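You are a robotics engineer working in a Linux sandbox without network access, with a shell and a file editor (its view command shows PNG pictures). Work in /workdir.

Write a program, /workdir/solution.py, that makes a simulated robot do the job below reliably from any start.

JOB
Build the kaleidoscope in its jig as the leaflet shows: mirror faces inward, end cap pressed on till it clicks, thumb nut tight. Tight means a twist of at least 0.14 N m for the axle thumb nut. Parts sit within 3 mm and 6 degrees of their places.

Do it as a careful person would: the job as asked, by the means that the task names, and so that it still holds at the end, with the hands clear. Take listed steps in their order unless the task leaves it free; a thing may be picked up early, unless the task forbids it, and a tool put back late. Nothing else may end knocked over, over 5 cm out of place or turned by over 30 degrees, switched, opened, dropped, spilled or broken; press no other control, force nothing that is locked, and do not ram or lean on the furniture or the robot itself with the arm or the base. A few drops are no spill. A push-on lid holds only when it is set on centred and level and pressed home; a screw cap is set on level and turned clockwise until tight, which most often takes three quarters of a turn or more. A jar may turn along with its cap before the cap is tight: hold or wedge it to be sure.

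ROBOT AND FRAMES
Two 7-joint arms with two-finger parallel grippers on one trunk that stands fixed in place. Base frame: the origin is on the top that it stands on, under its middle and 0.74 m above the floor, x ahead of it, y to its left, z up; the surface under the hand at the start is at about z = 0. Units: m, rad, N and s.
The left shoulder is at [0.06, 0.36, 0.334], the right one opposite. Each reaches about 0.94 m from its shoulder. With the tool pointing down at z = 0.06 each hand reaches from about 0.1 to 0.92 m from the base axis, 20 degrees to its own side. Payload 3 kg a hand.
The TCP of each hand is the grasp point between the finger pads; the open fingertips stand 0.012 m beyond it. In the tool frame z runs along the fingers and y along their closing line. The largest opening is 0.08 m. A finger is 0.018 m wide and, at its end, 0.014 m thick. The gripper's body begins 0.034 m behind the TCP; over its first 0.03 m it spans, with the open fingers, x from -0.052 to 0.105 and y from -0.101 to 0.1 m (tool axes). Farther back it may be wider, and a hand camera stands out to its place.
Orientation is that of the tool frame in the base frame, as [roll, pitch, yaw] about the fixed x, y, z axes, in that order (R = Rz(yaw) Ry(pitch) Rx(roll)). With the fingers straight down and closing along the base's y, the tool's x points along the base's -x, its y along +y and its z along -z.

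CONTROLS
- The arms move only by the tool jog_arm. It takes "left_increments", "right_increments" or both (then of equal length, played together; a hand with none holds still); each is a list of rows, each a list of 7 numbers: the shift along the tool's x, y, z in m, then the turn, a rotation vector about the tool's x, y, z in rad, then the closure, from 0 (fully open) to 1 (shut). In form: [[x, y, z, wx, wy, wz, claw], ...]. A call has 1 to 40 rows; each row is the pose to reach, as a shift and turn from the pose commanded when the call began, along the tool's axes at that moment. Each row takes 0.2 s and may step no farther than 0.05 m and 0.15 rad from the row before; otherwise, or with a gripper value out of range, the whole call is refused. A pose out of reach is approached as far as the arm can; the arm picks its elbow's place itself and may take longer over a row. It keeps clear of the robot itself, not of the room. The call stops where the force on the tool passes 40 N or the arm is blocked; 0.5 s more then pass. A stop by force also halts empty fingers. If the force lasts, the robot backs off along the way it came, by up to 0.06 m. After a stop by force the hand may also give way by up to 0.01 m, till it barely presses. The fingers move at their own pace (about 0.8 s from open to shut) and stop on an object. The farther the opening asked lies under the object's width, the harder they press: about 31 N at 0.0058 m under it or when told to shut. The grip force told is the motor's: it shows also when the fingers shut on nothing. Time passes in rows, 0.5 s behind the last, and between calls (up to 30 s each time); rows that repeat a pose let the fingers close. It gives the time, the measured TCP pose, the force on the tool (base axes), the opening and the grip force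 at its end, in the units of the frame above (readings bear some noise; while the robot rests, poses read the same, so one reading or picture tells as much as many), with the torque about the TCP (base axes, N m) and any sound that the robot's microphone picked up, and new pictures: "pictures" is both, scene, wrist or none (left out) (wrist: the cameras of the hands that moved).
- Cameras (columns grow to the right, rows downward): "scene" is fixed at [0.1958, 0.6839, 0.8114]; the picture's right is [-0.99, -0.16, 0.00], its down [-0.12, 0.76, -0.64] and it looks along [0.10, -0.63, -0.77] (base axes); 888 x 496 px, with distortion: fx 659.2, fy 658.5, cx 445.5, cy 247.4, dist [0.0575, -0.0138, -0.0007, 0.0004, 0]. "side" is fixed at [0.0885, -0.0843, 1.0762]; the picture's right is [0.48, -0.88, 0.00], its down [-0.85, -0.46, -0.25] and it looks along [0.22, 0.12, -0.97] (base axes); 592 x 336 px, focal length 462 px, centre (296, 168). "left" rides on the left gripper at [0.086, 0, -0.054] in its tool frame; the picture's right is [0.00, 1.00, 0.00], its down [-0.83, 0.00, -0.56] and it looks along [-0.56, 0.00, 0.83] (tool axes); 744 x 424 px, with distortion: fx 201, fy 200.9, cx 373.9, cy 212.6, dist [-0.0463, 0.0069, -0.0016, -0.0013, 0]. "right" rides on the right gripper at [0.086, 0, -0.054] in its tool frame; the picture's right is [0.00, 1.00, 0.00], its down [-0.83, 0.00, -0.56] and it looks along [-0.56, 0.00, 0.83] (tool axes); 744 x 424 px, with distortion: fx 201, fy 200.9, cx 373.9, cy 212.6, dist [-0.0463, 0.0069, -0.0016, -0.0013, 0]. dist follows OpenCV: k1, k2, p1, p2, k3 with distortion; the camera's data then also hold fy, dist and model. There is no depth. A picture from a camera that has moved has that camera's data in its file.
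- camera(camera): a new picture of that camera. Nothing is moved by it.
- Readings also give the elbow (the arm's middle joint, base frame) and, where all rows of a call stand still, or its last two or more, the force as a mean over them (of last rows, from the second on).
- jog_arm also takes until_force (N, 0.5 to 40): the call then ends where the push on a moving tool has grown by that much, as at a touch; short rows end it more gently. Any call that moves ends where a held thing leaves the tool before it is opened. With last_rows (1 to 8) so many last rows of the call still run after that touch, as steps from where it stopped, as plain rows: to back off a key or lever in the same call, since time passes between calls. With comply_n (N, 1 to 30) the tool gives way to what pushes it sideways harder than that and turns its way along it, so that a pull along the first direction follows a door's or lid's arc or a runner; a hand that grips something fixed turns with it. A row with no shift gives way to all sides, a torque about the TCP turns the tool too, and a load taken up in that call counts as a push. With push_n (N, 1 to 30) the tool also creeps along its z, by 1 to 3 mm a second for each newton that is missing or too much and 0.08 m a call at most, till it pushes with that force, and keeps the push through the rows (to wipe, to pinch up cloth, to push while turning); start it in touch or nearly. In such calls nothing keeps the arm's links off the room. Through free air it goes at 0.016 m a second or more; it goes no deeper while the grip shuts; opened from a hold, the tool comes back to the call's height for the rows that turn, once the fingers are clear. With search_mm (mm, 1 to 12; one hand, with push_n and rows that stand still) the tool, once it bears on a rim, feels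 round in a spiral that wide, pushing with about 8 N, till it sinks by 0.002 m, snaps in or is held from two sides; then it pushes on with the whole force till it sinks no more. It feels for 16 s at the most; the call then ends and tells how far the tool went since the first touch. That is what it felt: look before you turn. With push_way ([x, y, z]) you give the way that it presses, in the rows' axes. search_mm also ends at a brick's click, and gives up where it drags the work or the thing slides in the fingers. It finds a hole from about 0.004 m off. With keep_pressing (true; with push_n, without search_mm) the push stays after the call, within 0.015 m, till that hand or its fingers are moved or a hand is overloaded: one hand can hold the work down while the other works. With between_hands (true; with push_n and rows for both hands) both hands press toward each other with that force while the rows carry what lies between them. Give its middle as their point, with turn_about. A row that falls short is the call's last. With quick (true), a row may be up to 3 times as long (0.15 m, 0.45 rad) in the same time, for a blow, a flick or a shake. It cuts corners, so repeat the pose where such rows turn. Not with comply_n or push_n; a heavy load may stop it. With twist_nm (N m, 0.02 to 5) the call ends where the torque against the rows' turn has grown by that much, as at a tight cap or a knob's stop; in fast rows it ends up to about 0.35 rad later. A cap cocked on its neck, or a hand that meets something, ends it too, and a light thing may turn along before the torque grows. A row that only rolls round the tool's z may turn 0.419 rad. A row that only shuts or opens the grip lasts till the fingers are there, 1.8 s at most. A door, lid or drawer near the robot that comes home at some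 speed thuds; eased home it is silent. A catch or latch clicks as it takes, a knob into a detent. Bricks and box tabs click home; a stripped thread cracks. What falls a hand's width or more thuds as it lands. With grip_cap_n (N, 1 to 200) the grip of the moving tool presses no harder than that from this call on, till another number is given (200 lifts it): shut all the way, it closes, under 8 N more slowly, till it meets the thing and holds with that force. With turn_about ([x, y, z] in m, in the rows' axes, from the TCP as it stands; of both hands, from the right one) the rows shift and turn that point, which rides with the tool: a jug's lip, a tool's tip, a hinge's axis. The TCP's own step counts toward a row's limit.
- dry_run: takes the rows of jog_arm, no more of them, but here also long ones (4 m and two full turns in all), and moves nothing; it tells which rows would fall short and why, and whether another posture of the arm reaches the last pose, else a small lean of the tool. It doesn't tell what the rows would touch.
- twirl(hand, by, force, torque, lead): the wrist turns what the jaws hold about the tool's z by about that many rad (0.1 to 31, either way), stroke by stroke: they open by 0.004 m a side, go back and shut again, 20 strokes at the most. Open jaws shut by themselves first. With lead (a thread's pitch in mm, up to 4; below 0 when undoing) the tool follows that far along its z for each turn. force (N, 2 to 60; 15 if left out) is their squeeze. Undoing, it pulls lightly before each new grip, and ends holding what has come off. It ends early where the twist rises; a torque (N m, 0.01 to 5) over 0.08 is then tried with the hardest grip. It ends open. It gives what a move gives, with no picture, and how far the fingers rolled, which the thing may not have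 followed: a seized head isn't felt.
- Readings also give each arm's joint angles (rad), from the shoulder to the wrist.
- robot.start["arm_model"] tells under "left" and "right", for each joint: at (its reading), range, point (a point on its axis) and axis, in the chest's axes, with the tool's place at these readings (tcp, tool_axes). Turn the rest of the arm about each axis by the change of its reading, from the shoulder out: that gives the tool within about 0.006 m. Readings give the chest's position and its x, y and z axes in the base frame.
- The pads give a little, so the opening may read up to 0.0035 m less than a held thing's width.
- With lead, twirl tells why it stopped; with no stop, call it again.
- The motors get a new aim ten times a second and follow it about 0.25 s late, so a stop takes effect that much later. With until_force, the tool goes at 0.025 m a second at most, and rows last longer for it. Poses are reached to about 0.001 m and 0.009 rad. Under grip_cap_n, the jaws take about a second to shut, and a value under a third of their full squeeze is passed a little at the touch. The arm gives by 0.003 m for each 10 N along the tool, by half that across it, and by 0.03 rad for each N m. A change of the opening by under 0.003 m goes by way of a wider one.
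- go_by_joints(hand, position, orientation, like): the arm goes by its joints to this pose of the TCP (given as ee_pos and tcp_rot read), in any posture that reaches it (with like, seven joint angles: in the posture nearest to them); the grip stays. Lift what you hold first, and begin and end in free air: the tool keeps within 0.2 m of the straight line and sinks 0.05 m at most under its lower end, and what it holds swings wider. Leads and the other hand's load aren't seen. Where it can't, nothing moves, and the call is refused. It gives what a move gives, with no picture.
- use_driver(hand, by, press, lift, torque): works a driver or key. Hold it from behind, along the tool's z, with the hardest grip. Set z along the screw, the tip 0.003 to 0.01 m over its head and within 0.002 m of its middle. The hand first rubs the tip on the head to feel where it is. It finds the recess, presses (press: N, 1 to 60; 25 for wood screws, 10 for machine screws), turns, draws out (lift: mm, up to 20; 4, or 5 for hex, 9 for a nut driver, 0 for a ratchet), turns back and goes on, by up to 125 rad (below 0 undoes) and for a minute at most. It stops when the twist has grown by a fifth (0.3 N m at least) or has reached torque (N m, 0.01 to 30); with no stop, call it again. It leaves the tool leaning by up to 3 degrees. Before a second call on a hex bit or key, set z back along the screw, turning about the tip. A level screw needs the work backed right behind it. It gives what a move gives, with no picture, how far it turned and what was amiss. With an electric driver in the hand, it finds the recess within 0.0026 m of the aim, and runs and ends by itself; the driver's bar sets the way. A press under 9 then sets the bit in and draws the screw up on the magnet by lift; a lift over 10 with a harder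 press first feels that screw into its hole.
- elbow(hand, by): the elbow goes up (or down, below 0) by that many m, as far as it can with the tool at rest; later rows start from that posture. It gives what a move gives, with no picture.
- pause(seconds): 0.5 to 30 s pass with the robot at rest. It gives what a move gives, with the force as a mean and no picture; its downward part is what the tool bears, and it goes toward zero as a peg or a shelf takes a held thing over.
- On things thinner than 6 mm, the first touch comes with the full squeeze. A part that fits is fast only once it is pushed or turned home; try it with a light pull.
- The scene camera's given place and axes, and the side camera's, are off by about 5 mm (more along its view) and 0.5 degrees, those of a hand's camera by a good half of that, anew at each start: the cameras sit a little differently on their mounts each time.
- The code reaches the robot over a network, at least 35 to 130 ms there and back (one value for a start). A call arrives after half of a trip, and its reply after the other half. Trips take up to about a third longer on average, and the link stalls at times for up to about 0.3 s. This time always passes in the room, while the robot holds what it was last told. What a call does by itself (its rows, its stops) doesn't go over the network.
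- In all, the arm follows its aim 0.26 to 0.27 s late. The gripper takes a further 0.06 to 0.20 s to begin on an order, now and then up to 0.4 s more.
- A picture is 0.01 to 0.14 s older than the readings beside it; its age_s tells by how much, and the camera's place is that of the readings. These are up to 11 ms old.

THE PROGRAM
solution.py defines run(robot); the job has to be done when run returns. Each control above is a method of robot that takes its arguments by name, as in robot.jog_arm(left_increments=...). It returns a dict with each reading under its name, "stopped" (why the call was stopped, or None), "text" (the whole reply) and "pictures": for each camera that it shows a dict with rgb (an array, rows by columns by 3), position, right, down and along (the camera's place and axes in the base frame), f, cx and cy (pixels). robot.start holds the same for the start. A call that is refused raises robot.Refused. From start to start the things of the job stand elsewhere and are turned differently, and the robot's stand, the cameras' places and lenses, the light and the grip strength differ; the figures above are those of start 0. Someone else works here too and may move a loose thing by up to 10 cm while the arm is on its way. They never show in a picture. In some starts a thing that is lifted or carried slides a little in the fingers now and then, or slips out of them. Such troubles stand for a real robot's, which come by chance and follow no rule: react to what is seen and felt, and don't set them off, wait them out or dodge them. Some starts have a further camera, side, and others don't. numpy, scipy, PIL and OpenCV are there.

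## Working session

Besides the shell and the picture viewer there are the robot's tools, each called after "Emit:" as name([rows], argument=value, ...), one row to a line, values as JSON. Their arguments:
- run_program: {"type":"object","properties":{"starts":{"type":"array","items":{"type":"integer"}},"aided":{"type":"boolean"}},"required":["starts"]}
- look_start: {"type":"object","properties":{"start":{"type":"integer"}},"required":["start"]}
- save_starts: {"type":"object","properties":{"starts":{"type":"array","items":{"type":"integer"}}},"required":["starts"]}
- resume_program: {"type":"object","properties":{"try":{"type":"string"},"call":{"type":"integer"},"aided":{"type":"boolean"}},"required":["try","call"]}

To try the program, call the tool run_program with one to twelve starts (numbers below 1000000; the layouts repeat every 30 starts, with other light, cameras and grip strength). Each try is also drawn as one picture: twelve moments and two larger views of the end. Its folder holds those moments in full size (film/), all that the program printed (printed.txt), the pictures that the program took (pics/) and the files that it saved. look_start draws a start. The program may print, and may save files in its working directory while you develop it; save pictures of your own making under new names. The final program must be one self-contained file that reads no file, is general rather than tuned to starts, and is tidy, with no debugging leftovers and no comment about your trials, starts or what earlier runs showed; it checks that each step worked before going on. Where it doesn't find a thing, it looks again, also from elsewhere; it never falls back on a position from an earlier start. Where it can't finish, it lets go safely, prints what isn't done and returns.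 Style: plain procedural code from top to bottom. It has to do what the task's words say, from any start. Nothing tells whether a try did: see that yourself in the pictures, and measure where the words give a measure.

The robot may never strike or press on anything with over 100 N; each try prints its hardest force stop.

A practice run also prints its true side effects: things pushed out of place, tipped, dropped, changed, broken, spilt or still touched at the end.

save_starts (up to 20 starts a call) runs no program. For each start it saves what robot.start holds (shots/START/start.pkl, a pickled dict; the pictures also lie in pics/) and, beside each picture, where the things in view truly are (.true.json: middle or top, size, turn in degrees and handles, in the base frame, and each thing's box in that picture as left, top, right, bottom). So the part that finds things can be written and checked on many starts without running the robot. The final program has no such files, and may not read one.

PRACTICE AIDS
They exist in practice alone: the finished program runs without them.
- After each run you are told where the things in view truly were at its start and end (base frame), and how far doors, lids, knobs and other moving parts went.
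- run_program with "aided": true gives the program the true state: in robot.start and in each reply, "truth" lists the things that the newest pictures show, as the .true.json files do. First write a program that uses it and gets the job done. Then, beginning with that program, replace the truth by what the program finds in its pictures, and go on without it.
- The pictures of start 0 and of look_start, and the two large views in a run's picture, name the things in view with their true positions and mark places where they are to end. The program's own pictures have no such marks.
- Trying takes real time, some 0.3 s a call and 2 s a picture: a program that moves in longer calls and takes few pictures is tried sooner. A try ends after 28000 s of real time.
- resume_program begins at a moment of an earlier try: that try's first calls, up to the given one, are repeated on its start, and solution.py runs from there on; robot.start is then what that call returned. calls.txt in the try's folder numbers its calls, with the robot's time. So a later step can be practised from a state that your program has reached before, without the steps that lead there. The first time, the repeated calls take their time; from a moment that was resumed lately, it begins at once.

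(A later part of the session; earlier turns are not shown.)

```bash
cd /workdir && cat build.sh && cat dev_tail.py && cat src/a_head.py src/b_shapes.py src/c_plan.py
```

```text
#!/bin/bash
cd /workdir
cat src/[a-z]_*.py > lib.py
if [ "$1" = final ]; then grep -v 'S\.dbg' lib.py > solution.py; else cat lib.py dev_tail.py > solution.py; fi
python -m py_compile solution.py


# ================================================================ development hooks
import json, os, pickle, time
np.set_printoptions(precision=2, suppress=True, linewidth=220)
_log = [None]; _n = [0, 0]; _t0 = time.time()
def LOG(*a):
    if _log[0] is None: _log[0] = open('log.txt', 'w')
    print(*a, file=_log[0], flush=True)
def vec(f): return np.r_[f[:3, 3] * 1000, np.degrees(rotvec(f[:3, :3]))]
def state():
    return {k: v for k, v in vars(S).items() if k not in ('robot', 'reply', 'dbg', 'dbg2')}
class Proxy:
    def __init__(self, robot): self.r = robot; self.start = robot.start; self.Refused = robot.Refused
    def __getattr__(self, name):
        def call(**k):
            try: r = getattr(self.r, name)(**k)
            except self.Refused as e:
                _n[0] += 1; LOG('  %d REFUSED' % _n[0], name, {a: np.round(b, 3).tolist() if isinstance(b, list) else b for a, b in k.items() if 'incr' not in a}, 'from', S.q, str(e)[:300]); raise
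            _n[0] += 1
            if name == 'camera':
                _n[1] += 1; pic = dict(r['pictures'][k['camera']]); pic['state'] = state(); pic['truth'] = r.get('truth')
                pic['rgb'] = cv2.imencode('.png', pic['rgb'])[1]
                pickle.dump(pic, open('p%03d.pkl' % _n[1], 'wb')); LOG('  %d PIC %d' % (_n[0], _n[1]))
                for t in r.get('truth') or []:
                    w = S.held.kind.split()[0] if S.held else '-'
                    if (w in t['name'] and t['centre'][2] > .085) or (S.held and 'barrel' in t['name']): LOG('      truth', t['name'], t['centre'], t['yaw'], t['tilt'], t['foot_top_z'])
            else:
                opt = {a: b for a, b in k.items() if a not in ('right_increments', 'position', 'orientation', 'like', 'hand', 'push_way')}
                extra = {a: b for a, b in r.items() if b and not a.startswith(('left_', 'right_', 'chest')) and a not in ('text', 'truth', 'pictures', 't', 'stopped')}
                LOG('  %d %s t%.0f/%.0f' % (_n[0], name[:3], r['t'], time.time() - _t0), (np.array(r['right_ee_pos']) * 1000).round(1), np.array(r['right_joint angles']), 'w%.1f' % (r['right_grip_width'] * 1000),
                    'F', r['right_ft_force'], r['right_moment'][2], opt or '', extra or '', ('STOP ' + r['stopped'].replace('the force on the tool changed by as much as was asked', 'touch')[:130].split(';')[0]) if r['stopped'] else '')
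            return r
        return call
_fit = fit
def fit(views, items, spreads, *a):
    before = items[0].frame; r = _fit(views, items, spreads, *a)
    if not S.__dict__.get('quiet'): LOG('    fit', items[0].kind, '%.2f %d' % r, 'moved', vec(inverse(before) @ items[0].frame), 'at', vec(items[0].frame)[:3], 'mount %s' % vec(S.mount) if a else '')
    return r
def _quiet(f):
    def g(*a, **k):
        q = S.__dict__.get('quiet'); S.quiet = True
        try: r = f(*a, **k)
        finally: S.quiet = q
        if f.__name__ == 'find': LOG('    find', a[0], r, '%.2f %d' % S.dbg2, (vec(S.things[a[0]].frame)[:3], round(float(tilt_of(S.things[a[0]].frame)))) if r else '')
        if f.__name__ == 'best_pose' and not q: LOG('    best_pose %.2f tilt %.0f' % (r[0], tilt_of(r[1].frame)))
        return r
    return g
find, best_pose, review = _quiet(find), _quiet(best_pose), _quiet(review)
def _logged(f):
    def g(*a, **k):
        LOG('>', f.__name__, *[x for x in a if isinstance(x, (str, float))]); return f(*a, **k)
    return g
pick, put_down, line_up, locate, recover, carry_to_seat, seen_in_seat = map(_logged, (pick, put_down, line_up, locate, recover, carry_to_seat, seen_in_seat))
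_print = print
def print(*a, **k):
    if 'file' not in k: LOG('PRINT', *a); a = [str(x)[:110] for x in a]
    _print(*a, **k)
_attempt = attempt
def attempt(name, step):
    LOG('=== STEP', name, 'after call', _n[0]); pickle.dump((state(), _n[0]), open('state_%s.pkl' % name.replace(' ', '_'), 'wb'))
    return _attempt(name, step)
_run = run
def run(robot):
    global STEPS, begin
    cfg = json.load(open('/workdir/dev.json'))
    names = [n for n, _ in STEPS]
    if cfg.get('state'):
        st, _n[0] = pickle.load(open('/workdir/runs/%s/state_%s.pkl' % (cfg['state'], cfg['step'].replace(' ', '_')), 'rb'))
        for it in [*st['things'].values(), st['board']]: it.solids = SHAPES[it.kind]
        STEPS = STEPS[names.index(cfg['step']):]
        def begin(robot): vars(S).update(st); S.robot = robot; S.reply = {'stopped': None}
    STEPS = [s for s in STEPS if s[0] not in cfg.get('skip', [])]
    if cfg.get('until'): STEPS = STEPS[:[n for n, _ in STEPS].index(cfg['until']) + 1]
    _run(Proxy(robot))
    LOG('END real', round(time.time() - _t0), 'cpu', round(time.process_time()))
"""Builds the kaleidoscope in its jig with the right arm, guided by that hand's camera and by touch."""
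from itertools import product
from types import SimpleNamespace

import cv2
import numpy as np
from scipy.ndimage import gaussian_filter1d, maximum_filter1d
from scipy.spatial.transform import Rotation

MM = 0.001
UP = np.array([0.0, 0.0, 1.0])
DOWN = np.diag([-1.0, 1.0, -1.0])

# What the program has learnt so far in this run.
S = SimpleNamespace()


# ---------------------------------------------------------------- poses (4 x 4 matrices)

def rot(axis, degrees):
    return Rotation.from_euler(axis, degrees, degrees=True).as_matrix()


def pose(place=(0, 0, 0), turn=np.eye(3)):
    result = np.eye(4)
    result[:3, :3], result[:3, 3] = turn, place
    return result


def shifted(poses, by):
    result = np.array(poses)
    result[..., :3, 3] += by
    return result


def apply(frame, points):
    return np.asarray(points) @ frame[:3, :3].T + frame[:3, 3]


def inverse(frames):
    return np.linalg.inv(frames)


def rotvec(turn):
    return Rotation.from_matrix(turn).as_rotvec()


def spin(vector):
    return Rotation.from_rotvec(vector).as_matrix()


def yaw_of(frame):
    return np.degrees(np.arctan2(frame[1, 0], frame[0, 0]))


def tilt_of(frame):
    return np.degrees(np.arccos(np.clip(frame[..., 2, 2], -1, 1)))


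def unit(vector):
    return vector / (np.linalg.norm(vector, axis=-1, keepdims=True) + 1e-12)


# ---------------------------------------------------------------- shapes (given in mm)

def ring(radius, corners=24, first=0):
    angles = np.radians(first + np.arange(corners) * 360 / corners)
    return radius * np.c_[np.cos(angles), np.sin(angles)]


def triangle(inradius, blunt=0.1):
    """One side faces +x, the apex -x. The corners are cut back by blunt."""
    half = (np.sqrt(3) * inradius - blunt * 2 / np.sqrt(3))
    return np.concatenate([np.array([[inradius, -half], [inradius, half]]) @ rot('z', turn)[:2, :2].T for turn in (0, 120, 240)])


def oblong(x0, x1, y0, y1):
    return np.array([[x0, y0], [x1, y0], [x1, y1], [x0, y1]], float)


def solid(outline, low, high, tint=None):
    """An upright convex prism. tint weighs red, green and blue so that it outshines what lies behind it."""
    outline, low, high = np.array(outline) * MM, low * MM, high * MM
    sides = np.roll(outline, -1, 0) - outline
    normals = unit(np.c_[sides[:, 1], -sides[:, 0]])
    planes = np.r_[np.c_[normals, np.zeros(len(normals)), (normals * outline).sum(1)], [[0, 0, 1, high], [0, 0, -1, -low]]]
    rim = np.concatenate([corner + np.outer(np.arange(0, 1, 1 / np.ceil(np.linalg.norm(side) / 0.01)), side)
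                          for corner, side in zip(outline, sides)])
    levels = np.linspace(low, high, int((high - low) / 0.012) + 2)
    skin = np.concatenate([np.c_[rim, np.full(len(rim), z)] for z in levels] + [np.c_[rim[::2] / 2, np.full(len(rim[::2]), high)]])
    return SimpleNamespace(outline=outline, low=low, high=high, round=len(outline) > 8, planes=planes, rim=rim, skin=skin, tint=tint)


BOARD_HALF, BOARD_TOP = np.array([0.165, 0.36]), 0.012
AXLE, AXLE_TIP = np.array([0.023, 0.0, 0.0]), 0.2005
# Pictures are balanced so that the board has this colour.
WOOD = np.array([1.15, 1.03, 0.82])
DARK, BRASS, RED, GREEN = (-0.6, -0.6, -0.6), (0.7, 0.05, -1.05), (0.8, -0.3, -0.5), (-0.8, 0.6, 0.2)
HOLDERS = [(-20, y) for y in (130, 195, 260)]
SHAPES = {
    'board': [solid(oblong(-165, 165, -360, 360), 0, 11.3), solid(oblong(-165, 165, -360, 360), 11.8, 12, (1, 0, 0))],
    'jig': [solid(triangle(28.4), 12, 42.5, DARK)] + [solid(oblong(-10, 10, -23, 23) + place, 12, 36) for place in HOLDERS],
    'barrel': [solid(triangle(16.45, 2.6), 12, 122.5, (-0.7, 0, 0.7)), solid(ring(4.5, 6) + (23, 0), 100, 151),
               solid(ring(2.3) + (23, 0), 151, 200.5, BRASS)],
    'mirror': [solid(oblong(-1, 1, -16, 16), -122, 0, (-0.8, 0.1, -0.8))],
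    'cap': [solid(triangle(16.7), 0, 17.3, BRASS), solid(ring(12.9), 17.3, 24)],
    'red wheel': [solid(ring(38), 0, 2.6), solid(ring(35.4), 3.2, 3.4, RED), solid(ring(7.75), 3.4, 14)],
    'green wheel': [solid(ring(38), 0, 2.6), solid(ring(35.5), 3.2, 3.4, GREEN), solid(ring(7.75), 3.4, 14)],
    'spacer': [solid(ring(6.85), 0, 10, DARK)],
    'nut': [solid(ring(6.5), 0, 5.2, BRASS), solid(ring(12.2), 5.2, 14.3, BRASS)],
}
# The loose parts, the easiest to find first: tint, radius and height, and the width and height at which the fingertips take them.
PARTS = {name: SimpleNamespace(tint=tint, radius=radius * MM, height=height * MM, width=width * MM, grip_at=grip_at * MM)
         for name, tint, radius, height, width, grip_at in (
             ('red wheel', RED, 38, 14, 15.5, 6), ('green wheel', GREEN, 38, 14, 15.5, 6), ('cap', BRASS, 26, 24, 26, 18.7),
             ('nut', BRASS, 12.3, 14, 25, 2.5), ('spacer', DARK, 7, 10, 14, 1.5))}


def thing(kind, frame, doubt=(1, 1, 0, 0, 0, 0)):
    """doubt tells how unsure the frame is along and about each of its axes, compared with the others."""
    return SimpleNamespace(kind=kind, frame=frame, solids=SHAPES[kind], doubt=np.array(doubt))


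def skin_of(item):
    return np.concatenate([part.skin for part in item.solids])


def hand_blocks(opening):
    """The gripper as boxes in the tool frame, each a pair of opposite corners; the two fingertips come first."""
    side = opening / 2 / MM
    blocks = [[(-9, way * side, -8), (9, way * (side + 14), 12)] for way in (1, -1)]
    blocks += [[(-11, way * side, -36), (11, way * (side + 26), -8)] for way in (1, -1)]
    blocks += [[(-21, -103, -64), (21, 103, -33)], [(-33, -103, -102), (33, 103, -62)],
               [(-56, -21, -105), (-20, 21, -42)], [(74, -27, -100), (118, 27, -46)], [(20, -22, -125), (100, 22, -64)]]
    return np.sort(np.array(blocks, float), axis=1) * MM


# ---------------------------------------------------------------- the arm and what it must keep clear of

# Balls (x, y, z, radius) round the two arm bases, the post between them and the parked left arm.
OWN_BODY = np.array([(0.06, y, z, r) for y in (-0.36, 0.36) for z, r in ((0.02, 0.09), (0.12, 0.075), (0.2, 0.07), (0.33, 0.095))]
                    + [(0.02, 0, z, 0.08) for z in (0.04, 0.12)] + [(0, 0, z, 0.05) for z in np.arange(0.2, 1.0, 0.07)]
                    + [(0.05, 0.36, 0.5, 0.11), (0.05, 0.36, 0.65, 0.13), (0.15, 0.52, 0.64, 0.11), (0.24, 0.64, 0.58, 0.14)])
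# The side wall, the back wall and the leaflet as planes (normal, offset) in the board's frame.
ROOM = np.array([(0, 1, 0, -0.59), (-1, 0, 0, -0.41), (-0.866, 0, 0.5, -0.156)])
BOARD_RIM = np.c_[SHAPES['board'][0].rim, np.full(len(SHAPES['board'][0].rim), BOARD_TOP - 0.003)]
CORNERS = np.array(list(product((0, 1), repeat=3)))
# How much of the usual distance from its end stops each joint needs; the elbow's angle does not drift.
NEED = np.array([1, 1, 1, 0.4, 1, 1, 1])
HOME = np.array([0.4, -0.15, 0.15, 2.2, 0.0, 1.15, -0.8])


def read_arm_model(start):
    model, chest = start['arm_model']['right'], np.array(start['chest position'])
    low, high = np.array(model['range']).T
    S.arm = SimpleNamespace(at=np.array(model['at']), low=low, high=high,
                            point=np.array(model['point']) + chest, axis=unit(np.array(model['axis'])),
                            tool=pose(np.array(model['tcp']) + chest, spin(rotvec(np.array(model['tool_axes']).T))))


def chain(q):
    """The tool's pose, the joints' places and the joints' axes for each posture in q."""
    turn, shift = np.tile(np.eye(3), (len(q), 1, 1)), np.zeros((len(q), 3))
    points, axes = np.empty((2, len(q), 7, 3))
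    for i, (point, axis) in enumerate(zip(S.arm.point, S.arm.axis)):
        points[:, i], axes[:, i] = turn @ point + shift, turn @ axis
        turn = turn @ spin(np.outer(q[:, i] - S.arm.at[i], axis))
        shift = points[:, i] - turn @ point
    frames = np.tile(np.eye(4), (len(q), 1, 1))
    frames[:, :3, :3], frames[:, :3, 3] = turn, shift
    return frames @ S.arm.tool, points, axes


def follow(q, goals, rounds, margin=0.0):
    """Brings postures to their tool poses by the least joint motion, as the arm does. Also gives the misses."""
    for left in range(rounds, -1, -1):
        tool, points, axes = chain(q)
        miss = np.c_[goals[..., :3, 3] - tool[:, :3, 3], 0.3 * rotvec(goals[..., :3, :3] @ tool[:, :3, :3].transpose(0, 2, 1))]
        if left:
            jacobian = np.concatenate([np.cross(axes, tool[:, None, :3, 3] - points), 0.3 * axes], 2)
            step = (jacobian @ np.linalg.solve(jacobian.transpose(0, 2, 1) @ jacobian + 1e-4 * np.eye(6), miss[..., None]))[..., 0]
            q = np.clip(q + step / np.maximum(1, np.abs(step).max(1, keepdims=True) / 0.4), S.arm.low + margin, S.arm.high - margin)
    return q, np.linalg.norm(miss, axis=1)


def between(first, last, share):
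    """Poses on the straight way from first to last."""
    result = shifted(first, share * (last[..., :3, 3] - first[..., :3, 3]))
    result[..., :3, :3] = first[..., :3, :3] @ spin(share * rotvec(np.swapaxes(first[..., :3, :3], -1, -2) @ last[..., :3, :3]))
    return result


def floor_at(points, border):
    inside = (np.abs(apply(inverse(S.board.frame), points)[..., :2]) < BOARD_HALF + border).all(-1)
    return np.where(inside, BOARD_TOP, 0.0)


def room_gap(points):
    return (apply(inverse(S.board.frame), points) @ ROOM[:, :3].T - ROOM[:, 3]).min(-1)


def obstacles(skip=()):
    """All that stands about, as balls (x, y, z, radius)."""
    points = [apply(item.frame, skin_of(item)) for name, item in S.things.items() if name not in skip]
    points.append(apply(S.board.frame, BOARD_RIM))
    return np.concatenate([OWN_BODY] + [np.c_[p, np.zeros(len(p))] for p in points])


def block_gap(frames, block, balls):
    """How far a box, given in each of the frames, stays from the balls."""
    local = (balls[..., :3] - frames[:, None, :3, 3]) @ frames[:, :3, :3]
    beyond = np.abs(local - block.mean(0)) - (block[1] - block[0]) / 2
    return (np.linalg.norm(np.maximum(beyond, 0), axis=-1) + np.minimum(beyond.max(-1), 0) - balls[..., 3]).min(-1)


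def hand_gap(tools, opening, skip=(), load=True):
    """How far the gripper, and with load what it holds, stays from the room and the things at each tool pose."""
    balls, places = obstacles(skip), tools[:, :3, 3]
    outside = np.maximum(places.min(0) - balls[:, :3], balls[:, :3] - places.max(0)).max(1) - balls[:, 3]
    balls = balls[(outside < 0.19) | (balls[:, 3] > 0)]
    blocks = [(tools, block) for block in hand_blocks(opening)]
    if load and S.held:
        skin = skin_of(S.held)
        blocks.append((tools @ S.grip, np.array([skin.min(0), skin.max(0)])))
    gap = np.full(len(tools), np.inf)
    for index, (frames, block) in enumerate(blocks):
        corners = block[CORNERS, np.arange(3)] @ frames[:, :3, :3].transpose(0, 2, 1) + frames[:, None, :3, 3]
        height = corners[..., 2] - floor_at(corners, 0.002) + (0.003 if index < 2 else 0)
        gap = np.minimum.reduce([gap, height.min(1), room_gap(corners).min(1), block_gap(frames, block, balls)])
    return gap


def arm_gap(q):
    """How far the arm's links stay from the room, the things and the robot itself in each posture."""
    tools, p, a = chain(q)
    wrist, knuckle = p[:, 4], p[:, 6] - 0.107 * a[:, 6]
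    links = [(p[:, 1] + 0.14 * a[:, 2], 0.062), (p[:, 1] + 0.22 * a[:, 2], 0.062),
             (p[:, 3] + 0.06 * a[:, 3], 0.06), (p[:, 3] - 0.06 * a[:, 3], 0.06),
             (wrist - 0.3 * a[:, 4], 0.062), (wrist - 0.21 * a[:, 4], 0.06),
             (wrist - 0.12 * a[:, 4] + 0.07 * a[:, 5], 0.04), (wrist + 0.07 * a[:, 5], 0.06), (wrist, 0.06),
             (knuckle - 0.02 * a[:, 6], 0.058), (knuckle + 0.02 * a[:, 6], 0.055), (knuckle + 0.075 * a[:, 6], 0.05)]
    centres, radii = np.stack([centre for centre, _ in links], 1), np.array([radius for _, radius in links])
    gap = (np.minimum(room_gap(centres), centres[..., 2] - 0.04) - radii).min(1)
    balls = obstacles()
    balls = np.r_[OWN_BODY, balls[(balls[:, 3] == 0) & (balls[:, 2] > 0.1)][::2]]
    for i, radius in enumerate(radii):
        others = balls if i >= 6 else OWN_BODY[4:]
        gap = np.minimum(gap, (np.linalg.norm(centres[:, i, None] - others[:, :3], axis=-1) - others[:, 3]).min(1) - radius)
    upper_arm = np.concatenate([centres[:, :2], np.broadcast_to(radii[:2, None], (len(q), 2, 1))], 2)
    for block in hand_blocks(0.08)[5:]:
        gap = np.minimum(gap, block_gap(tools, block, upper_arm))
    return gap


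def joint_room(q):
    return (np.minimum(q - S.arm.low, S.arm.high - q) / NEED).min(-1)


def trace(q, goals):
    """Where straight moves take the postures q, with the least gap and the least joint travel left on the way."""
    first = chain(q)[0]
    goals = np.broadcast_to(goals, first.shape)
    length = np.linalg.norm(goals[:, :3, 3] - first[:, :3, 3], axis=1) + 0.2 * np.linalg.norm(rotvec((inverse(first) @ goals)[:, :3, :3]), axis=1)
    gap, room = np.full((2, len(q)), np.inf)
    for share in np.linspace(0, 1, int(length.max() / 0.025) + 2)[1:]:
        q, miss = follow(q, between(first, goals, share), 2)
        gap = np.minimum(gap, np.where(miss < 0.003, arm_gap(q), -1))
        room = np.minimum(room, joint_room(q))
    return q, gap, room


def postures(workplaces, entries):
    """Distinct postures at the entries from which the arm can go straight to their workplaces: cost, index and posture."""
    seeds, owners = [], []
    for index, goal in enumerate(workplaces):
        bearing = np.arctan2(*(goal[:2, 3] - S.arm.point[0, :2])[::-1])
        roll = bearing - np.radians(yaw_of(goal)) + np.pi
        seeds.append(S.q)
        for swivel, flip in product((-1.1, -0.5, 0.1, 0.6, 1.2), (-2.4, -1.2, 0.0, 1.2, 2.4)):
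            seeds.append([bearing - swivel, 0.1, swivel, 2.2, flip, 0.9, (roll + flip + 3.9) % (2 * np.pi) - 3.9])
        owners += [index] * (len(seeds) - len(owners))
    owners = np.array(owners)
    q, _ = follow(np.array(seeds), workplaces[owners], 14, margin=0.35 * NEED)
    q, miss = follow(q, workplaces[owners], 14, margin=0.12 * NEED)
    q, owners = q[miss < 0.001], owners[miss < 0.001]
    if not len(q):
        return []
    gap_there = arm_gap(q)
    q, gap, room = trace(q, entries[owners])
    gap = np.minimum(gap, gap_there)
    cost = (40 * np.maximum(0.035 - gap, 0) + 3 * np.maximum(0.3 - room, 0)
            + 0.15 * np.abs(q - S.q).max(1) + 0.2 * np.abs(q - HOME)[:, [2, 4]].sum(1))
    result = []
    for i in np.argsort(cost):
        if gap[i] > 0.008 and room[i] > 0.07 and all(np.abs(q[i] - other).max() > 0.25 for other in S.refused + [r[2] for r in result]):
            result.append((cost[i], owners[i], q[i]))
    return result


def joint_way(first, last):
    return first + np.linspace(0, 1, int(np.abs(last - first).max() / 0.05) + 2)[:, None] * (last - first)


def way_is_clear(first, last, opening):
    """Whether the arm may go by its joints between two postures."""
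    way = joint_way(first, last)
    if any(np.abs(way[1:] - refused).max(1).min() < 0.08 for refused in S.refused) or arm_gap(way).min() < 0.003:
        return False
    gaps = hand_gap(chain(way)[0], opening)
    return gaps.min() > min(0.02, gaps[0] - 0.002, gaps[-1] - 0.002)


def raised(q, opening):
    """The postures that are passed in lifting the tool straight up, and those of them from which it may swing away."""
    passed, tool = [q], chain(q[None])[0]
    free = [hand_gap(tool, opening)[0]]
    for lift in (0.05, 0.1, 0.16, 0.24):
        higher, gap, room = trace(passed[-1][None], shifted(tool, lift * UP))
        gaps = hand_gap(np.concatenate([shifted(tool, z * UP) for z in np.arange(0, lift + 0.01, 0.01)]), opening)
        if gap[0] < 0.003 or room[0] < 0.04 or gaps.min() < min(0.003, gaps[0] - 0.001):
            break
        passed.append(higher[0])
        free.append(gaps[-1])
    return passed, [i for i, gap in enumerate(free) if gap >= min(0.012, max(free))]


def route(goal):
    """The postures to pass on the lowest clear route to a posture, or None."""
    opening = max(S.width, 0.01)
    (starts, free_starts), (ends, free_ends) = raised(S.q, opening), raised(goal, opening)
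    pairs = sorted(product(free_starts, free_ends), key=sum)
    for i, j in pairs:
        if way_is_clear(starts[i], ends[j], opening):
            return starts[1:i + 1] + ends[j::-1]
    for (i, j), via in product(pairs[::-1][:6], (HOME, HOME + (0.3, -0.2, 0, -0.3, 0, 0.4, 0))):
        via = np.r_[via[:6], (starts[i][6] + ends[j][6]) / 2]
        if way_is_clear(starts[i], via, opening) and way_is_clear(via, ends[j], opening):
            return starts[1:i + 1] + [via] + ends[j::-1]
    return None


def options_for(workplaces, entries, costs):
    """Ways to serve one of the workplaces, the best first: cost, index and the posture at the entry."""
    order = [index for index in np.argsort(costs, kind='stable') if np.isfinite(costs[index])]
    options = []
    for first in range(0, len(order), 10):
        chunk = np.array(order[first:first + 10])
        if options and options[0][0] < costs[chunk[0]] + 0.4:
            break
        options += [(cost + costs[chunk[i]], chunk[i], q) for cost, i, q in postures(workplaces[chunk], entries[chunk])]
        options.sort(key=lambda option: option[0])
    return options
```

```bash
cd /workdir && cat src/d_move.py src/e_see.py src/f_find.py
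```

```text
# ---------------------------------------------------------------- moving

class Setback(Exception):
    """A step did not work out; it may be tried again."""


def note(reply, goal=None):
    """Takes the readings from a reply; goal is the pose that was asked for."""
    S.reply = reply
    S.tool = pose(reply['right_ee_pos'], Rotation.from_euler('xyz', reply['right_tcp_rot']).as_matrix())
    S.aim = S.tool if goal is None or reply.get('stopped') else goal
    S.q, S.width = np.array(reply['right_joint angles']), reply['right_grip_width']
    if S.held:
        S.held.frame = S.tool @ S.grip
        if S.width < 0.006:
            S.held = None
            raise Setback('the part has slipped out of the fingers')
    return reply


def by_joints(goal, like):
    reply = note(S.robot.go_by_joints(hand='right', position=goal[:3, 3].tolist(), like=like.tolist(),
                                      orientation=Rotation.from_matrix(goal[:3, :3]).as_euler('xyz').tolist()), goal)
    if reply['stopped']:
        raise Setback('the arm was stopped on its way: ' + reply['stopped'])


def jog(goal, step=0.03, force=8):
    """A straight move of the tool that ends early at a touch of that force. Tells whether it touched."""
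    _, gap, room = trace(S.q[None], goal)
    if gap[0] < min(0, arm_gap(S.q[None])[0] - 0.002) or room[0] < min(0.02, joint_room(S.q) - 0.005):
        raise Setback('the arm has no room for a straight move')
    move = inverse(S.aim) @ goal
    move = np.r_[move[:3, 3], rotvec(move[:3, :3])]
    count = int(min(38, max(np.linalg.norm(move[:3]) / step, np.linalg.norm(move[3:]) / 0.12) + 1))
    rows = [[*(move * min(k / count, 1)).tolist(), S.closure] for k in range(1, count + 2)]
    stopped = note(S.robot.jog_arm(right_increments=rows, until_force=force), goal)['stopped']
    if stopped and 'as much as was asked' not in stopped:
        raise Setback('the hand was stopped: ' + stopped)
    return bool(stopped)


def settle(goal):
    """A short move through free air that ends more exactly than rows do."""
    try:
        by_joints(goal, follow(S.q[None], goal, 6)[0][0])
    except S.robot.Refused:
        jog(goal)


def stand(rows, **options):
    """Rows that ask for no motion, for the fingers or for pressing. Returns the reply."""
    return note(S.robot.jog_arm(right_increments=[[0, 0, 0, 0, 0, 0, S.closure]] * rows, **options), None if options else S.aim)


def set_opening(opening):
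    S.closure = float(1 - opening / 0.08)
    stand(5)


def travel(postures_to_pass):
    """Takes the arm through postures. Tells whether the robot accepted them all."""
    for last in postures_to_pass:
        first = S.q
        for share in np.linspace(0, 1, int(np.abs(last - first).max() / 1.2) + 2)[1:]:
            q = first + share * (last - first)
            try:
                by_joints(chain(q[None])[0][0], q)
            except S.robot.Refused:
                S.refused.append(q)
                return False
    return True


def go_to_best(workplaces, entries, costs):
    """Goes to the entry of the best workplace that the arm can serve. Returns its index."""
    costs = np.array(costs, float)
    for _ in range(4):
        for _, index, q in options_for(workplaces, entries, costs)[:6]:
            way = route(q)
            if not way:
                costs[index] += 1
            elif travel(way):
                settle(entries[index])
                return index
            else:
                break
    raise Setback('the arm cannot get there')


def rise(least=0.04):
    """Lifts the hand straight up until it, and what it holds, is well clear of everything."""
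    lifts = np.arange(least, 0.15, 0.01)
    gaps = hand_gap(np.array([shifted(S.aim, lift * UP) for lift in lifts]), max(S.width, 0.01))
    if jog(shifted(S.aim, lifts[np.argmax(gaps > 0.005)] * UP), step=0.01, force=12):
        raise Setback('the hand caught on something as it rose')


# ---------------------------------------------------------------- seeing: models are fitted to the edges in pictures

STEP = 0.25


def view_of(picture):
    axes = np.array([picture['right'], picture['down'], picture['along']]).T
    return SimpleNamespace(image=picture['rgb'].astype(np.float32), camera=pose(picture['position'], spin(rotvec(axes))),
                           focus=np.array([picture['f'], picture.get('fy', picture['f'])]),
                           centre=np.array([picture['cx'], picture['cy']]), dist=picture.get('dist', np.zeros(5)),
                           tool=S.tool, opening=S.width)


def shoot():
    return view_of(S.robot.camera(camera='right')['pictures']['right'])


def eye_of(view):
    return (view.camera @ S.mount)[:3, 3]


def project(view, points):
    local = apply(inverse(view.camera @ S.mount), points)
    x, y = np.clip(local[:, :2] / np.maximum(local[:, 2:], 1e-3), -2.5, 2.5).T
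    k1, k2, p1, p2, k3 = view.dist
    r = x * x + y * y
    radial = 1 + r * (k1 + r * (k2 + r * k3))
    return view.centre + view.focus * np.c_[x * radial + 2 * p1 * x * y + p2 * (r + 2 * x * x),
                                            y * radial + 2 * p2 * x * y + p1 * (r + 2 * y * y)]


def sample(image, pixels):
    pixels = pixels.astype(np.float32)
    return cv2.remap(image, pixels[..., 0], pixels[..., 1], cv2.INTER_CUBIC, borderMode=cv2.BORDER_REPLICATE)


def in_sight(view, points, own=None):
    """Which points lie in the picture with nothing known in front of them. own is the thing that they belong to."""
    eye, pixels = eye_of(view), project(view, points)
    seen = ((pixels > 4) & (pixels < np.array(view.image.shape[1::-1]) - 5)).all(1)
    blockers = [(view.tool, np.c_[np.r_[np.eye(3), -np.eye(3)], np.r_[high, -low]], 0.0005) for low, high in hand_blocks(view.opening)[:6]]
    for item in {id(item): item for item in (S.board, S.held, own, *S.things.values()) if item}.values():
        blockers += [(item.frame, part.planes, -0.0003 if item is own or item is S.board else 0.0015) for part in item.solids]
    for frame, planes, growth in blockers:
        planes = np.c_[planes[:, :3], -planes[:, 3] - growth] @ inverse(frame)
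        here, there = points[seen] @ planes[:, :3].T + planes[:, 3], planes[:, :3] @ eye + planes[:, 3]
        share = here / (here - there + 1e-12)
        enters, leaves = np.where(here > there, share, 0).max(1, initial=0), np.where(here > there, 1, share).min(1, initial=1)
        seen[seen] = enters >= leaves
    return seen


def rim_of(part, spacing):
    """Points round a solid's outline and its direction there."""
    if part.round:
        middle = part.outline.mean(0)
        radius = np.linalg.norm(part.outline[0] - middle)
        spokes = ring(1, max(12, int(2 * np.pi * radius / spacing)))
        return middle + radius * spokes, spokes[:, ::-1] * (-1, 1)
    points, ways = [], []
    for corner, side in zip(part.outline, np.roll(part.outline, -1, 0) - part.outline):
        shares = np.linspace(0, 1, int(np.linalg.norm(side) / spacing) + 1)[1:-1]
        points.append(corner + np.outer(shares, side))
        ways.append(np.tile(unit(side), (len(shares), 1)))
    return np.concatenate(points), np.concatenate(ways)


def silhouette(part, eye):
    """Points on a solid's outline as the eye sees it, and the outline's direction there, anticlockwise."""
    sight = eye - (*part.outline.mean(0), part.high)
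    spacing = np.linalg.norm(sight) / 100
    rim, way = rim_of(part, spacing)
    facing = ((eye[:2] - rim) * way[:, ::-1] * (1, -1)).sum(1) > 0
    points, ways = [], []
    for z, lid_faces, sign in ((part.high, eye[2] > part.high, 1), (part.low, eye[2] < part.low, -1)):
        points.append(np.c_[rim, np.full(len(rim), z)][facing != lid_faces])
        ways.append(np.c_[way, np.zeros(len(rim))][facing != lid_faces] * (sign if lid_faces else -sign))
    facing = part.planes[:-2, :3] @ eye > part.planes[:-2, 3]
    heights = np.linspace(part.low, part.high, int((part.high - part.low) / spacing * np.linalg.norm(unit(sight)[:2])) + 1)[1:-1]
    for corner in np.flatnonzero(facing != np.roll(facing, 1)):
        points.append(np.c_[np.tile(part.outline[corner], (len(heights), 1)), heights])
        ways.append(np.tile(-UP if facing[corner] else UP, (len(heights), 1)))
    return np.concatenate(points), np.concatenate(ways)


def edges_of(item, view):
    """The edge points that a thing shows in a view and their directions, both in the thing's frame, and their tints."""
    parts = [part for part in item.solids if part.tint]
    points, ways = zip(*[silhouette(part, apply(inverse(item.frame), eye_of(view))) for part in parts])
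    tints = np.repeat([part.tint for part in parts], [len(some) for some in points], axis=0)
    points, ways = np.concatenate(points), np.concatenate(ways)
    seen = in_sight(view, apply(item.frame, points), item)
    return points[seen], ways[seen], tints[seen]


def contrasts(view, pixels, normals, tints, reach):
    """How sharply the tint falls across each edge, in steps from -reach to reach pixels outward."""
    offsets = np.arange(-reach / STEP - 2, reach / STEP + 3) * STEP
    lines = pixels[:, None] + offsets[:, None] * normals[:, None]
    colours = sum(sample(view.image, lines + shift * normals[:, None, ::-1] * (1, -1)) for shift in (-1, 0, 1)) * S.balance / 3
    light = colours[:, len(offsets) // 2 - 8:len(offsets) // 2 + 9].mean((1, 2))
    return np.maximum(((colours[:, :-4] - colours[:, 4:]) * tints[:, None]).sum(2), 0) / (light[:, None] + 25)


def best_change(peaks, slopes, amounts, change, search):
    """The change of the unknowns that brings most edge points onto peaks of contrast, and how well each then lies."""
    reach = (peaks.shape[1] - 1) / 2 * STEP
    random = np.random.default_rng(0)
    for scale in (1, 0.4, 0.15) if search else ():
        table = gaussian_filter1d(maximum_filter1d(peaks, 3 + 2 * int(reach * scale / 4)), 1.5)
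        tries = change + search * scale * np.r_[[0 * change], random.normal(size=(700, len(change)))]
        columns = np.clip((slopes @ tries.T + reach) / STEP + 0.5, 0, peaks.shape[1] - 1).astype(int)
        change = tries[np.argmax(np.take_along_axis(table, columns, 1).sum(0) - ((amounts + tries) ** 2).sum(1))]
    for width in (1.0, 0.8, 0.6, 0.6, 0.6):
        misses = np.arange(peaks.shape[1]) * STEP - reach - (slopes @ change)[:, None]
        pulls = peaks * np.exp(-0.5 * (misses / width) ** 2)
        pull = pulls.sum(1)
        weights, misses = 4 * pull / (pull + 0.3), (pulls * misses).sum(1) / (pull + 1e-9)
        change = change + np.linalg.solve((slopes.T * weights) @ slopes + np.eye(len(change)), slopes.T @ (weights * misses) - amounts - change)
    S.dbg = 0, 0, 0, misses, pull
    return change, np.minimum(pull / 0.5, 1)


def fit(views, items, spreads, mount_spread=(0, 0, 0, 0, 0, 0)):
    """Moves things, and the camera on its mount, until their edges lie on those in the pictures.

    A spread tells how unsure a frame is along and about its own axes, in mm and degrees.
    Returns the share of the edge points that found an edge, and their number.
    """
    firsts = [item.frame for item in items] + [S.mount]
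    spread = (np.array([*spreads, mount_spread]) * np.repeat([MM, np.pi / 180], 3)).ravel()
    basis = np.diag(spread)[spread > 0]

    def place(amounts):
        *frames, S.mount = [first @ pose(change[:3], spin(change[3:])) for first, change in zip(firsts, (amounts @ basis).reshape(-1, 6))]
        for item, frame in zip(items, frames):
            item.frame = frame

    def pixels_at(amounts, ahead=0.0):
        place(amounts)
        return [project(view, apply(item.frame, points + ahead * ways)) for view, item, points, ways, _ in edges]

    amounts, swell = np.zeros(len(basis)), 0.0
    for search in (1.0, 0.25, 0.0):
        edges = [(view, item, *edges_of(item, view)) for view in views for item in items]
        edges = [edge for edge in edges if len(edge[2])]
        if not edges:
            return 0.0, 0
        pixels = pixels_at(amounts)
        normals = [unit(ahead - here)[:, ::-1] * (-1, 1) for ahead, here in zip(pixels_at(amounts, 1e-4), pixels)]
        slopes = np.array([((np.concatenate(pixels_at(amounts + step)) - np.concatenate(pixels)) * np.concatenate(normals)).sum(1)
                           for step in 0.01 * np.eye(len(basis))]).T / 0.01
        reach = int(min(3 + 2.5 * search * np.median(np.linalg.norm(slopes, axis=1)), 30))
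        contrast = np.concatenate([contrasts(edge[0], here, normal, edge[4], reach) for edge, here, normal in zip(edges, pixels, normals)])
        peaks = np.where(contrast >= maximum_filter1d(contrast, 5), contrast ** 2 / (contrast ** 2 + 0.06 ** 2), 0)
        # Blur makes a whole outline look a little larger or smaller, which is one more unknown.
        change, found = best_change(peaks, np.c_[slopes, np.full(len(slopes), 0.15)], np.r_[amounts, 0], np.r_[0 * amounts, swell], search)
        amounts, swell = amounts + change[:-1], change[-1]
        place(amounts)
    return found.mean(), len(found)


# ---------------------------------------------------------------- finding things

CELL = 0.0025


def from_above(view, xs, ys, lift):
    """A grid of points a little over the table or the board, and the colour that the view shows at each."""
    points = np.stack(np.broadcast_arrays(xs[:, None], ys, 0.0), -1)
    points[..., 2] = floor_at(points, 0) + lift
    pixels = project(view, points.reshape(-1, 3)).reshape(len(xs), len(ys), 2)
    return points, sample(view.image, pixels) * S.balance


def find_board(views):
    """Lays the board's outline over the wood that the views show, and takes the colour balance from that wood."""
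    xs, ys = np.arange(0.05, 0.65, 0.005), np.arange(-0.7, 0.7, 0.005)
    votes, seen_colours = 0, []
    for view in views:
        points, colours = from_above(view, xs, ys, 0)
        seen = in_sight(view, points.reshape(-1, 3)).reshape(points.shape[:2])
        red, green, blue = np.moveaxis(colours, -1, 0) + 1
        wooden = (red > 0.97 * green) & (red < 1.4 * green) & (red > 1.15 * blue)
        votes = votes + seen * np.where(wooden, 1.0, -1.0)
        seen_colours.append(np.where(seen[..., None], colours, np.nan))
    size = (2 * BOARD_HALF / 0.005).astype(int)
    inner, outer = [cv2.boxFilter(votes, -1, (int(size[1] + more), int(size[0] + more)), normalize=False, borderType=cv2.BORDER_CONSTANT)
                    for more in (0, 16)]
    row, column = np.unravel_index(np.argmax(2 * inner - outer), votes.shape)
    S.board.frame = pose((xs[row], ys[column], 0))
    wood = np.nanmedian(np.array(seen_colours)[:, (floor_at(points, -0.02) > 0) & (votes > 0)], axis=(0, 1))
    share, count = fit(views, [S.board], [(8, 8, 0, 0, 0, 1)], (1, 1, 3, 0.2, 0.2, 0.2))
    if share > 0.6 and count > 150 and np.isfinite(wood).all():
        S.balance = S.balance * WOOD / wood * wood.mean()
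        return True
    return False


def blobs(name, view):
    """Places in a view that have about a part's colour and size, each with its score."""
    part, middle = PARTS[name], S.board.frame[:3, 3]
    points, colours = from_above(view, middle[0] + np.arange(-0.3, 0.3, CELL), middle[1] + np.arange(-0.53, 0.5, CELL), 0.007)
    vivid = np.ptp(colours, axis=-1) * (-0.5 if part.tint is DARK else 0.7)
    tint = ((colours @ part.tint + vivid) / (colours.mean(-1) + 25)).astype(np.float32)
    inside, nearby = [cv2.GaussianBlur(tint, (0, 0), share * part.radius / CELL) for share in (0.45, 0.3)]
    steps = np.round(ring(1.5 * part.radius + 0.005, 12) / CELL).astype(int)
    score = inside - np.sort([np.roll(nearby, step, (0, 1)) for step in steps], axis=0)[-4]
    peaks = (score > 0.08) & (score >= cv2.dilate(score, np.ones((7, 7))))
    points, score = points[peaks], (score + inside)[peaks]
    eye = eye_of(view)
    ways = unit(points - eye)
    off_robot = (np.linalg.norm(np.cross(ways[:, None], OWN_BODY[:, :3] - eye), axis=-1) > 0.85 * OWN_BODY[:, 3]).all(1)
    keep = off_robot & (room_gap(points) > 0) & (ways[:, 2] < -0.4) & in_sight(view, points)
    return list(zip(score[keep], points[keep]))


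def resting_poses(name, place):
    """The ways that a part may lie round a place: flat, tilted over the board's edge, or on its side."""
    part = PARTS[name]
    local = apply(inverse(S.board.frame), place)[:2]
    beyond = np.abs(local) - BOARD_HALF
    floors = [floor for floor, possible in ((BOARD_TOP, beyond.max() < 0.008), (0, beyond.max() > part.radius - 0.012)) if possible]
    turns, turning = ([rot('z', yaw) for yaw in (0, 40, 80)], 3) if name == 'cap' else ([np.eye(3)], 0)
    poses = [thing(name, pose((*place[:2], floor), turn), (1, 1, 0, 0, 0, turning)) for floor, turn in product(floors, turns)]
    if part.radius < 0.02:
        poses += [thing(name, pose((*place[:2], floor + part.radius), rot('z', yaw) @ rot('y', 90)) @ pose((0, 0, -part.height / 2)),
                        (0, 1, 1, 3, 0, 0)) for floor, yaw in product(floors, range(0, 360 if name == 'nut' else 180, 45))]
    elif -0.02 < beyond.max() < part.radius:
        tilt = spin(0.28 * np.cross(UP, S.board.frame[:3, beyond.argmax()] * np.sign(local[beyond.argmax()])))
        poses += [thing(name, pose((*place[:2], BOARD_TOP - 0.002), tilt @ turn), (1, 1, 0.7, 1.5, 1.5, turning)) for turn in turns]
    return poses


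def middle_of(item):
    return apply(item.frame, np.mean([skin_of(item).min(0), skin_of(item).max(0)], axis=0) * UP)


def match(item, views, size):
    """Fits a lying thing that may be so many mm off. Gives how well it fits, from 0 to 1; lying flat counts for more."""
    share, count = fit(views, [item], [size * item.doubt])
    return share * count / (count + 2) - 0.05 * (tilt_of(item.frame) > 2)


def best_pose(name, place, views, size):
    return max([(match(item, views, size), item) for item in resting_poses(name, place)], key=lambda found: found[0])


def turn_to_marker(wheel, views):
    """Turns a wheel's frame so that its one yellow or blue pane lies at 120 degrees."""
    spots = np.concatenate([np.c_[ring(radius, 120), np.full(120, 0.0035)] for radius in (0.02, 0.025, 0.03)])
    turns = np.exp(1j * np.arctan2(spots[:, 1], spots[:, 0]))
    marker = spokes = 0
    for view in views:
        points = apply(wheel.frame, spots)
        red, green, blue = (sample(view.image, project(view, points)[None])[0] * S.balance).T + 5
        weight = in_sight(view, points, wheel) / np.linalg.norm(eye_of(view) - wheel.frame[:3, 3]) ** 2
        odd = (green - blue > 0.65 * (red - blue)) & (blue < 0.6 * red) if wheel.kind == 'red wheel' else blue > 1.35 * np.maximum(red, green)
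        pale = np.minimum.reduce([red, green, blue]) / np.maximum.reduce([red, green, blue])
        marker, spokes = marker + (weight * odd) @ turns, spokes - (weight * (pale - pale.mean())) @ turns ** 6
    angle = np.angle(marker) + np.angle(spokes * np.exp(-6j * np.angle(marker))) / 6
    wheel.frame = wheel.frame @ pose(turn=rot('z', np.degrees(angle) - 120))


def find(name, views):
    """Looks for a loose part all over the views. Tells whether it was found."""
    S.things.pop(name, None)
    tried, best = [], (0, None)
    for _, place in sorted([blob for view in views for blob in blobs(name, view)], key=lambda blob: -blob[0]):
        if len(tried) < 8 and best[0] < 0.8 and all(np.linalg.norm(place - other) > PARTS[name].radius for other in tried):
            tried.append(place)
            best = max(best, best_pose(name, place, views, 4), key=lambda found: found[0])
    S.dbg2 = best[0], len(tried)
    if best[0] < 0.6:
        return False
    S.things[name] = best[1]
    if 'wheel' in name:
        turn_to_marker(best[1], views)
    return True
```

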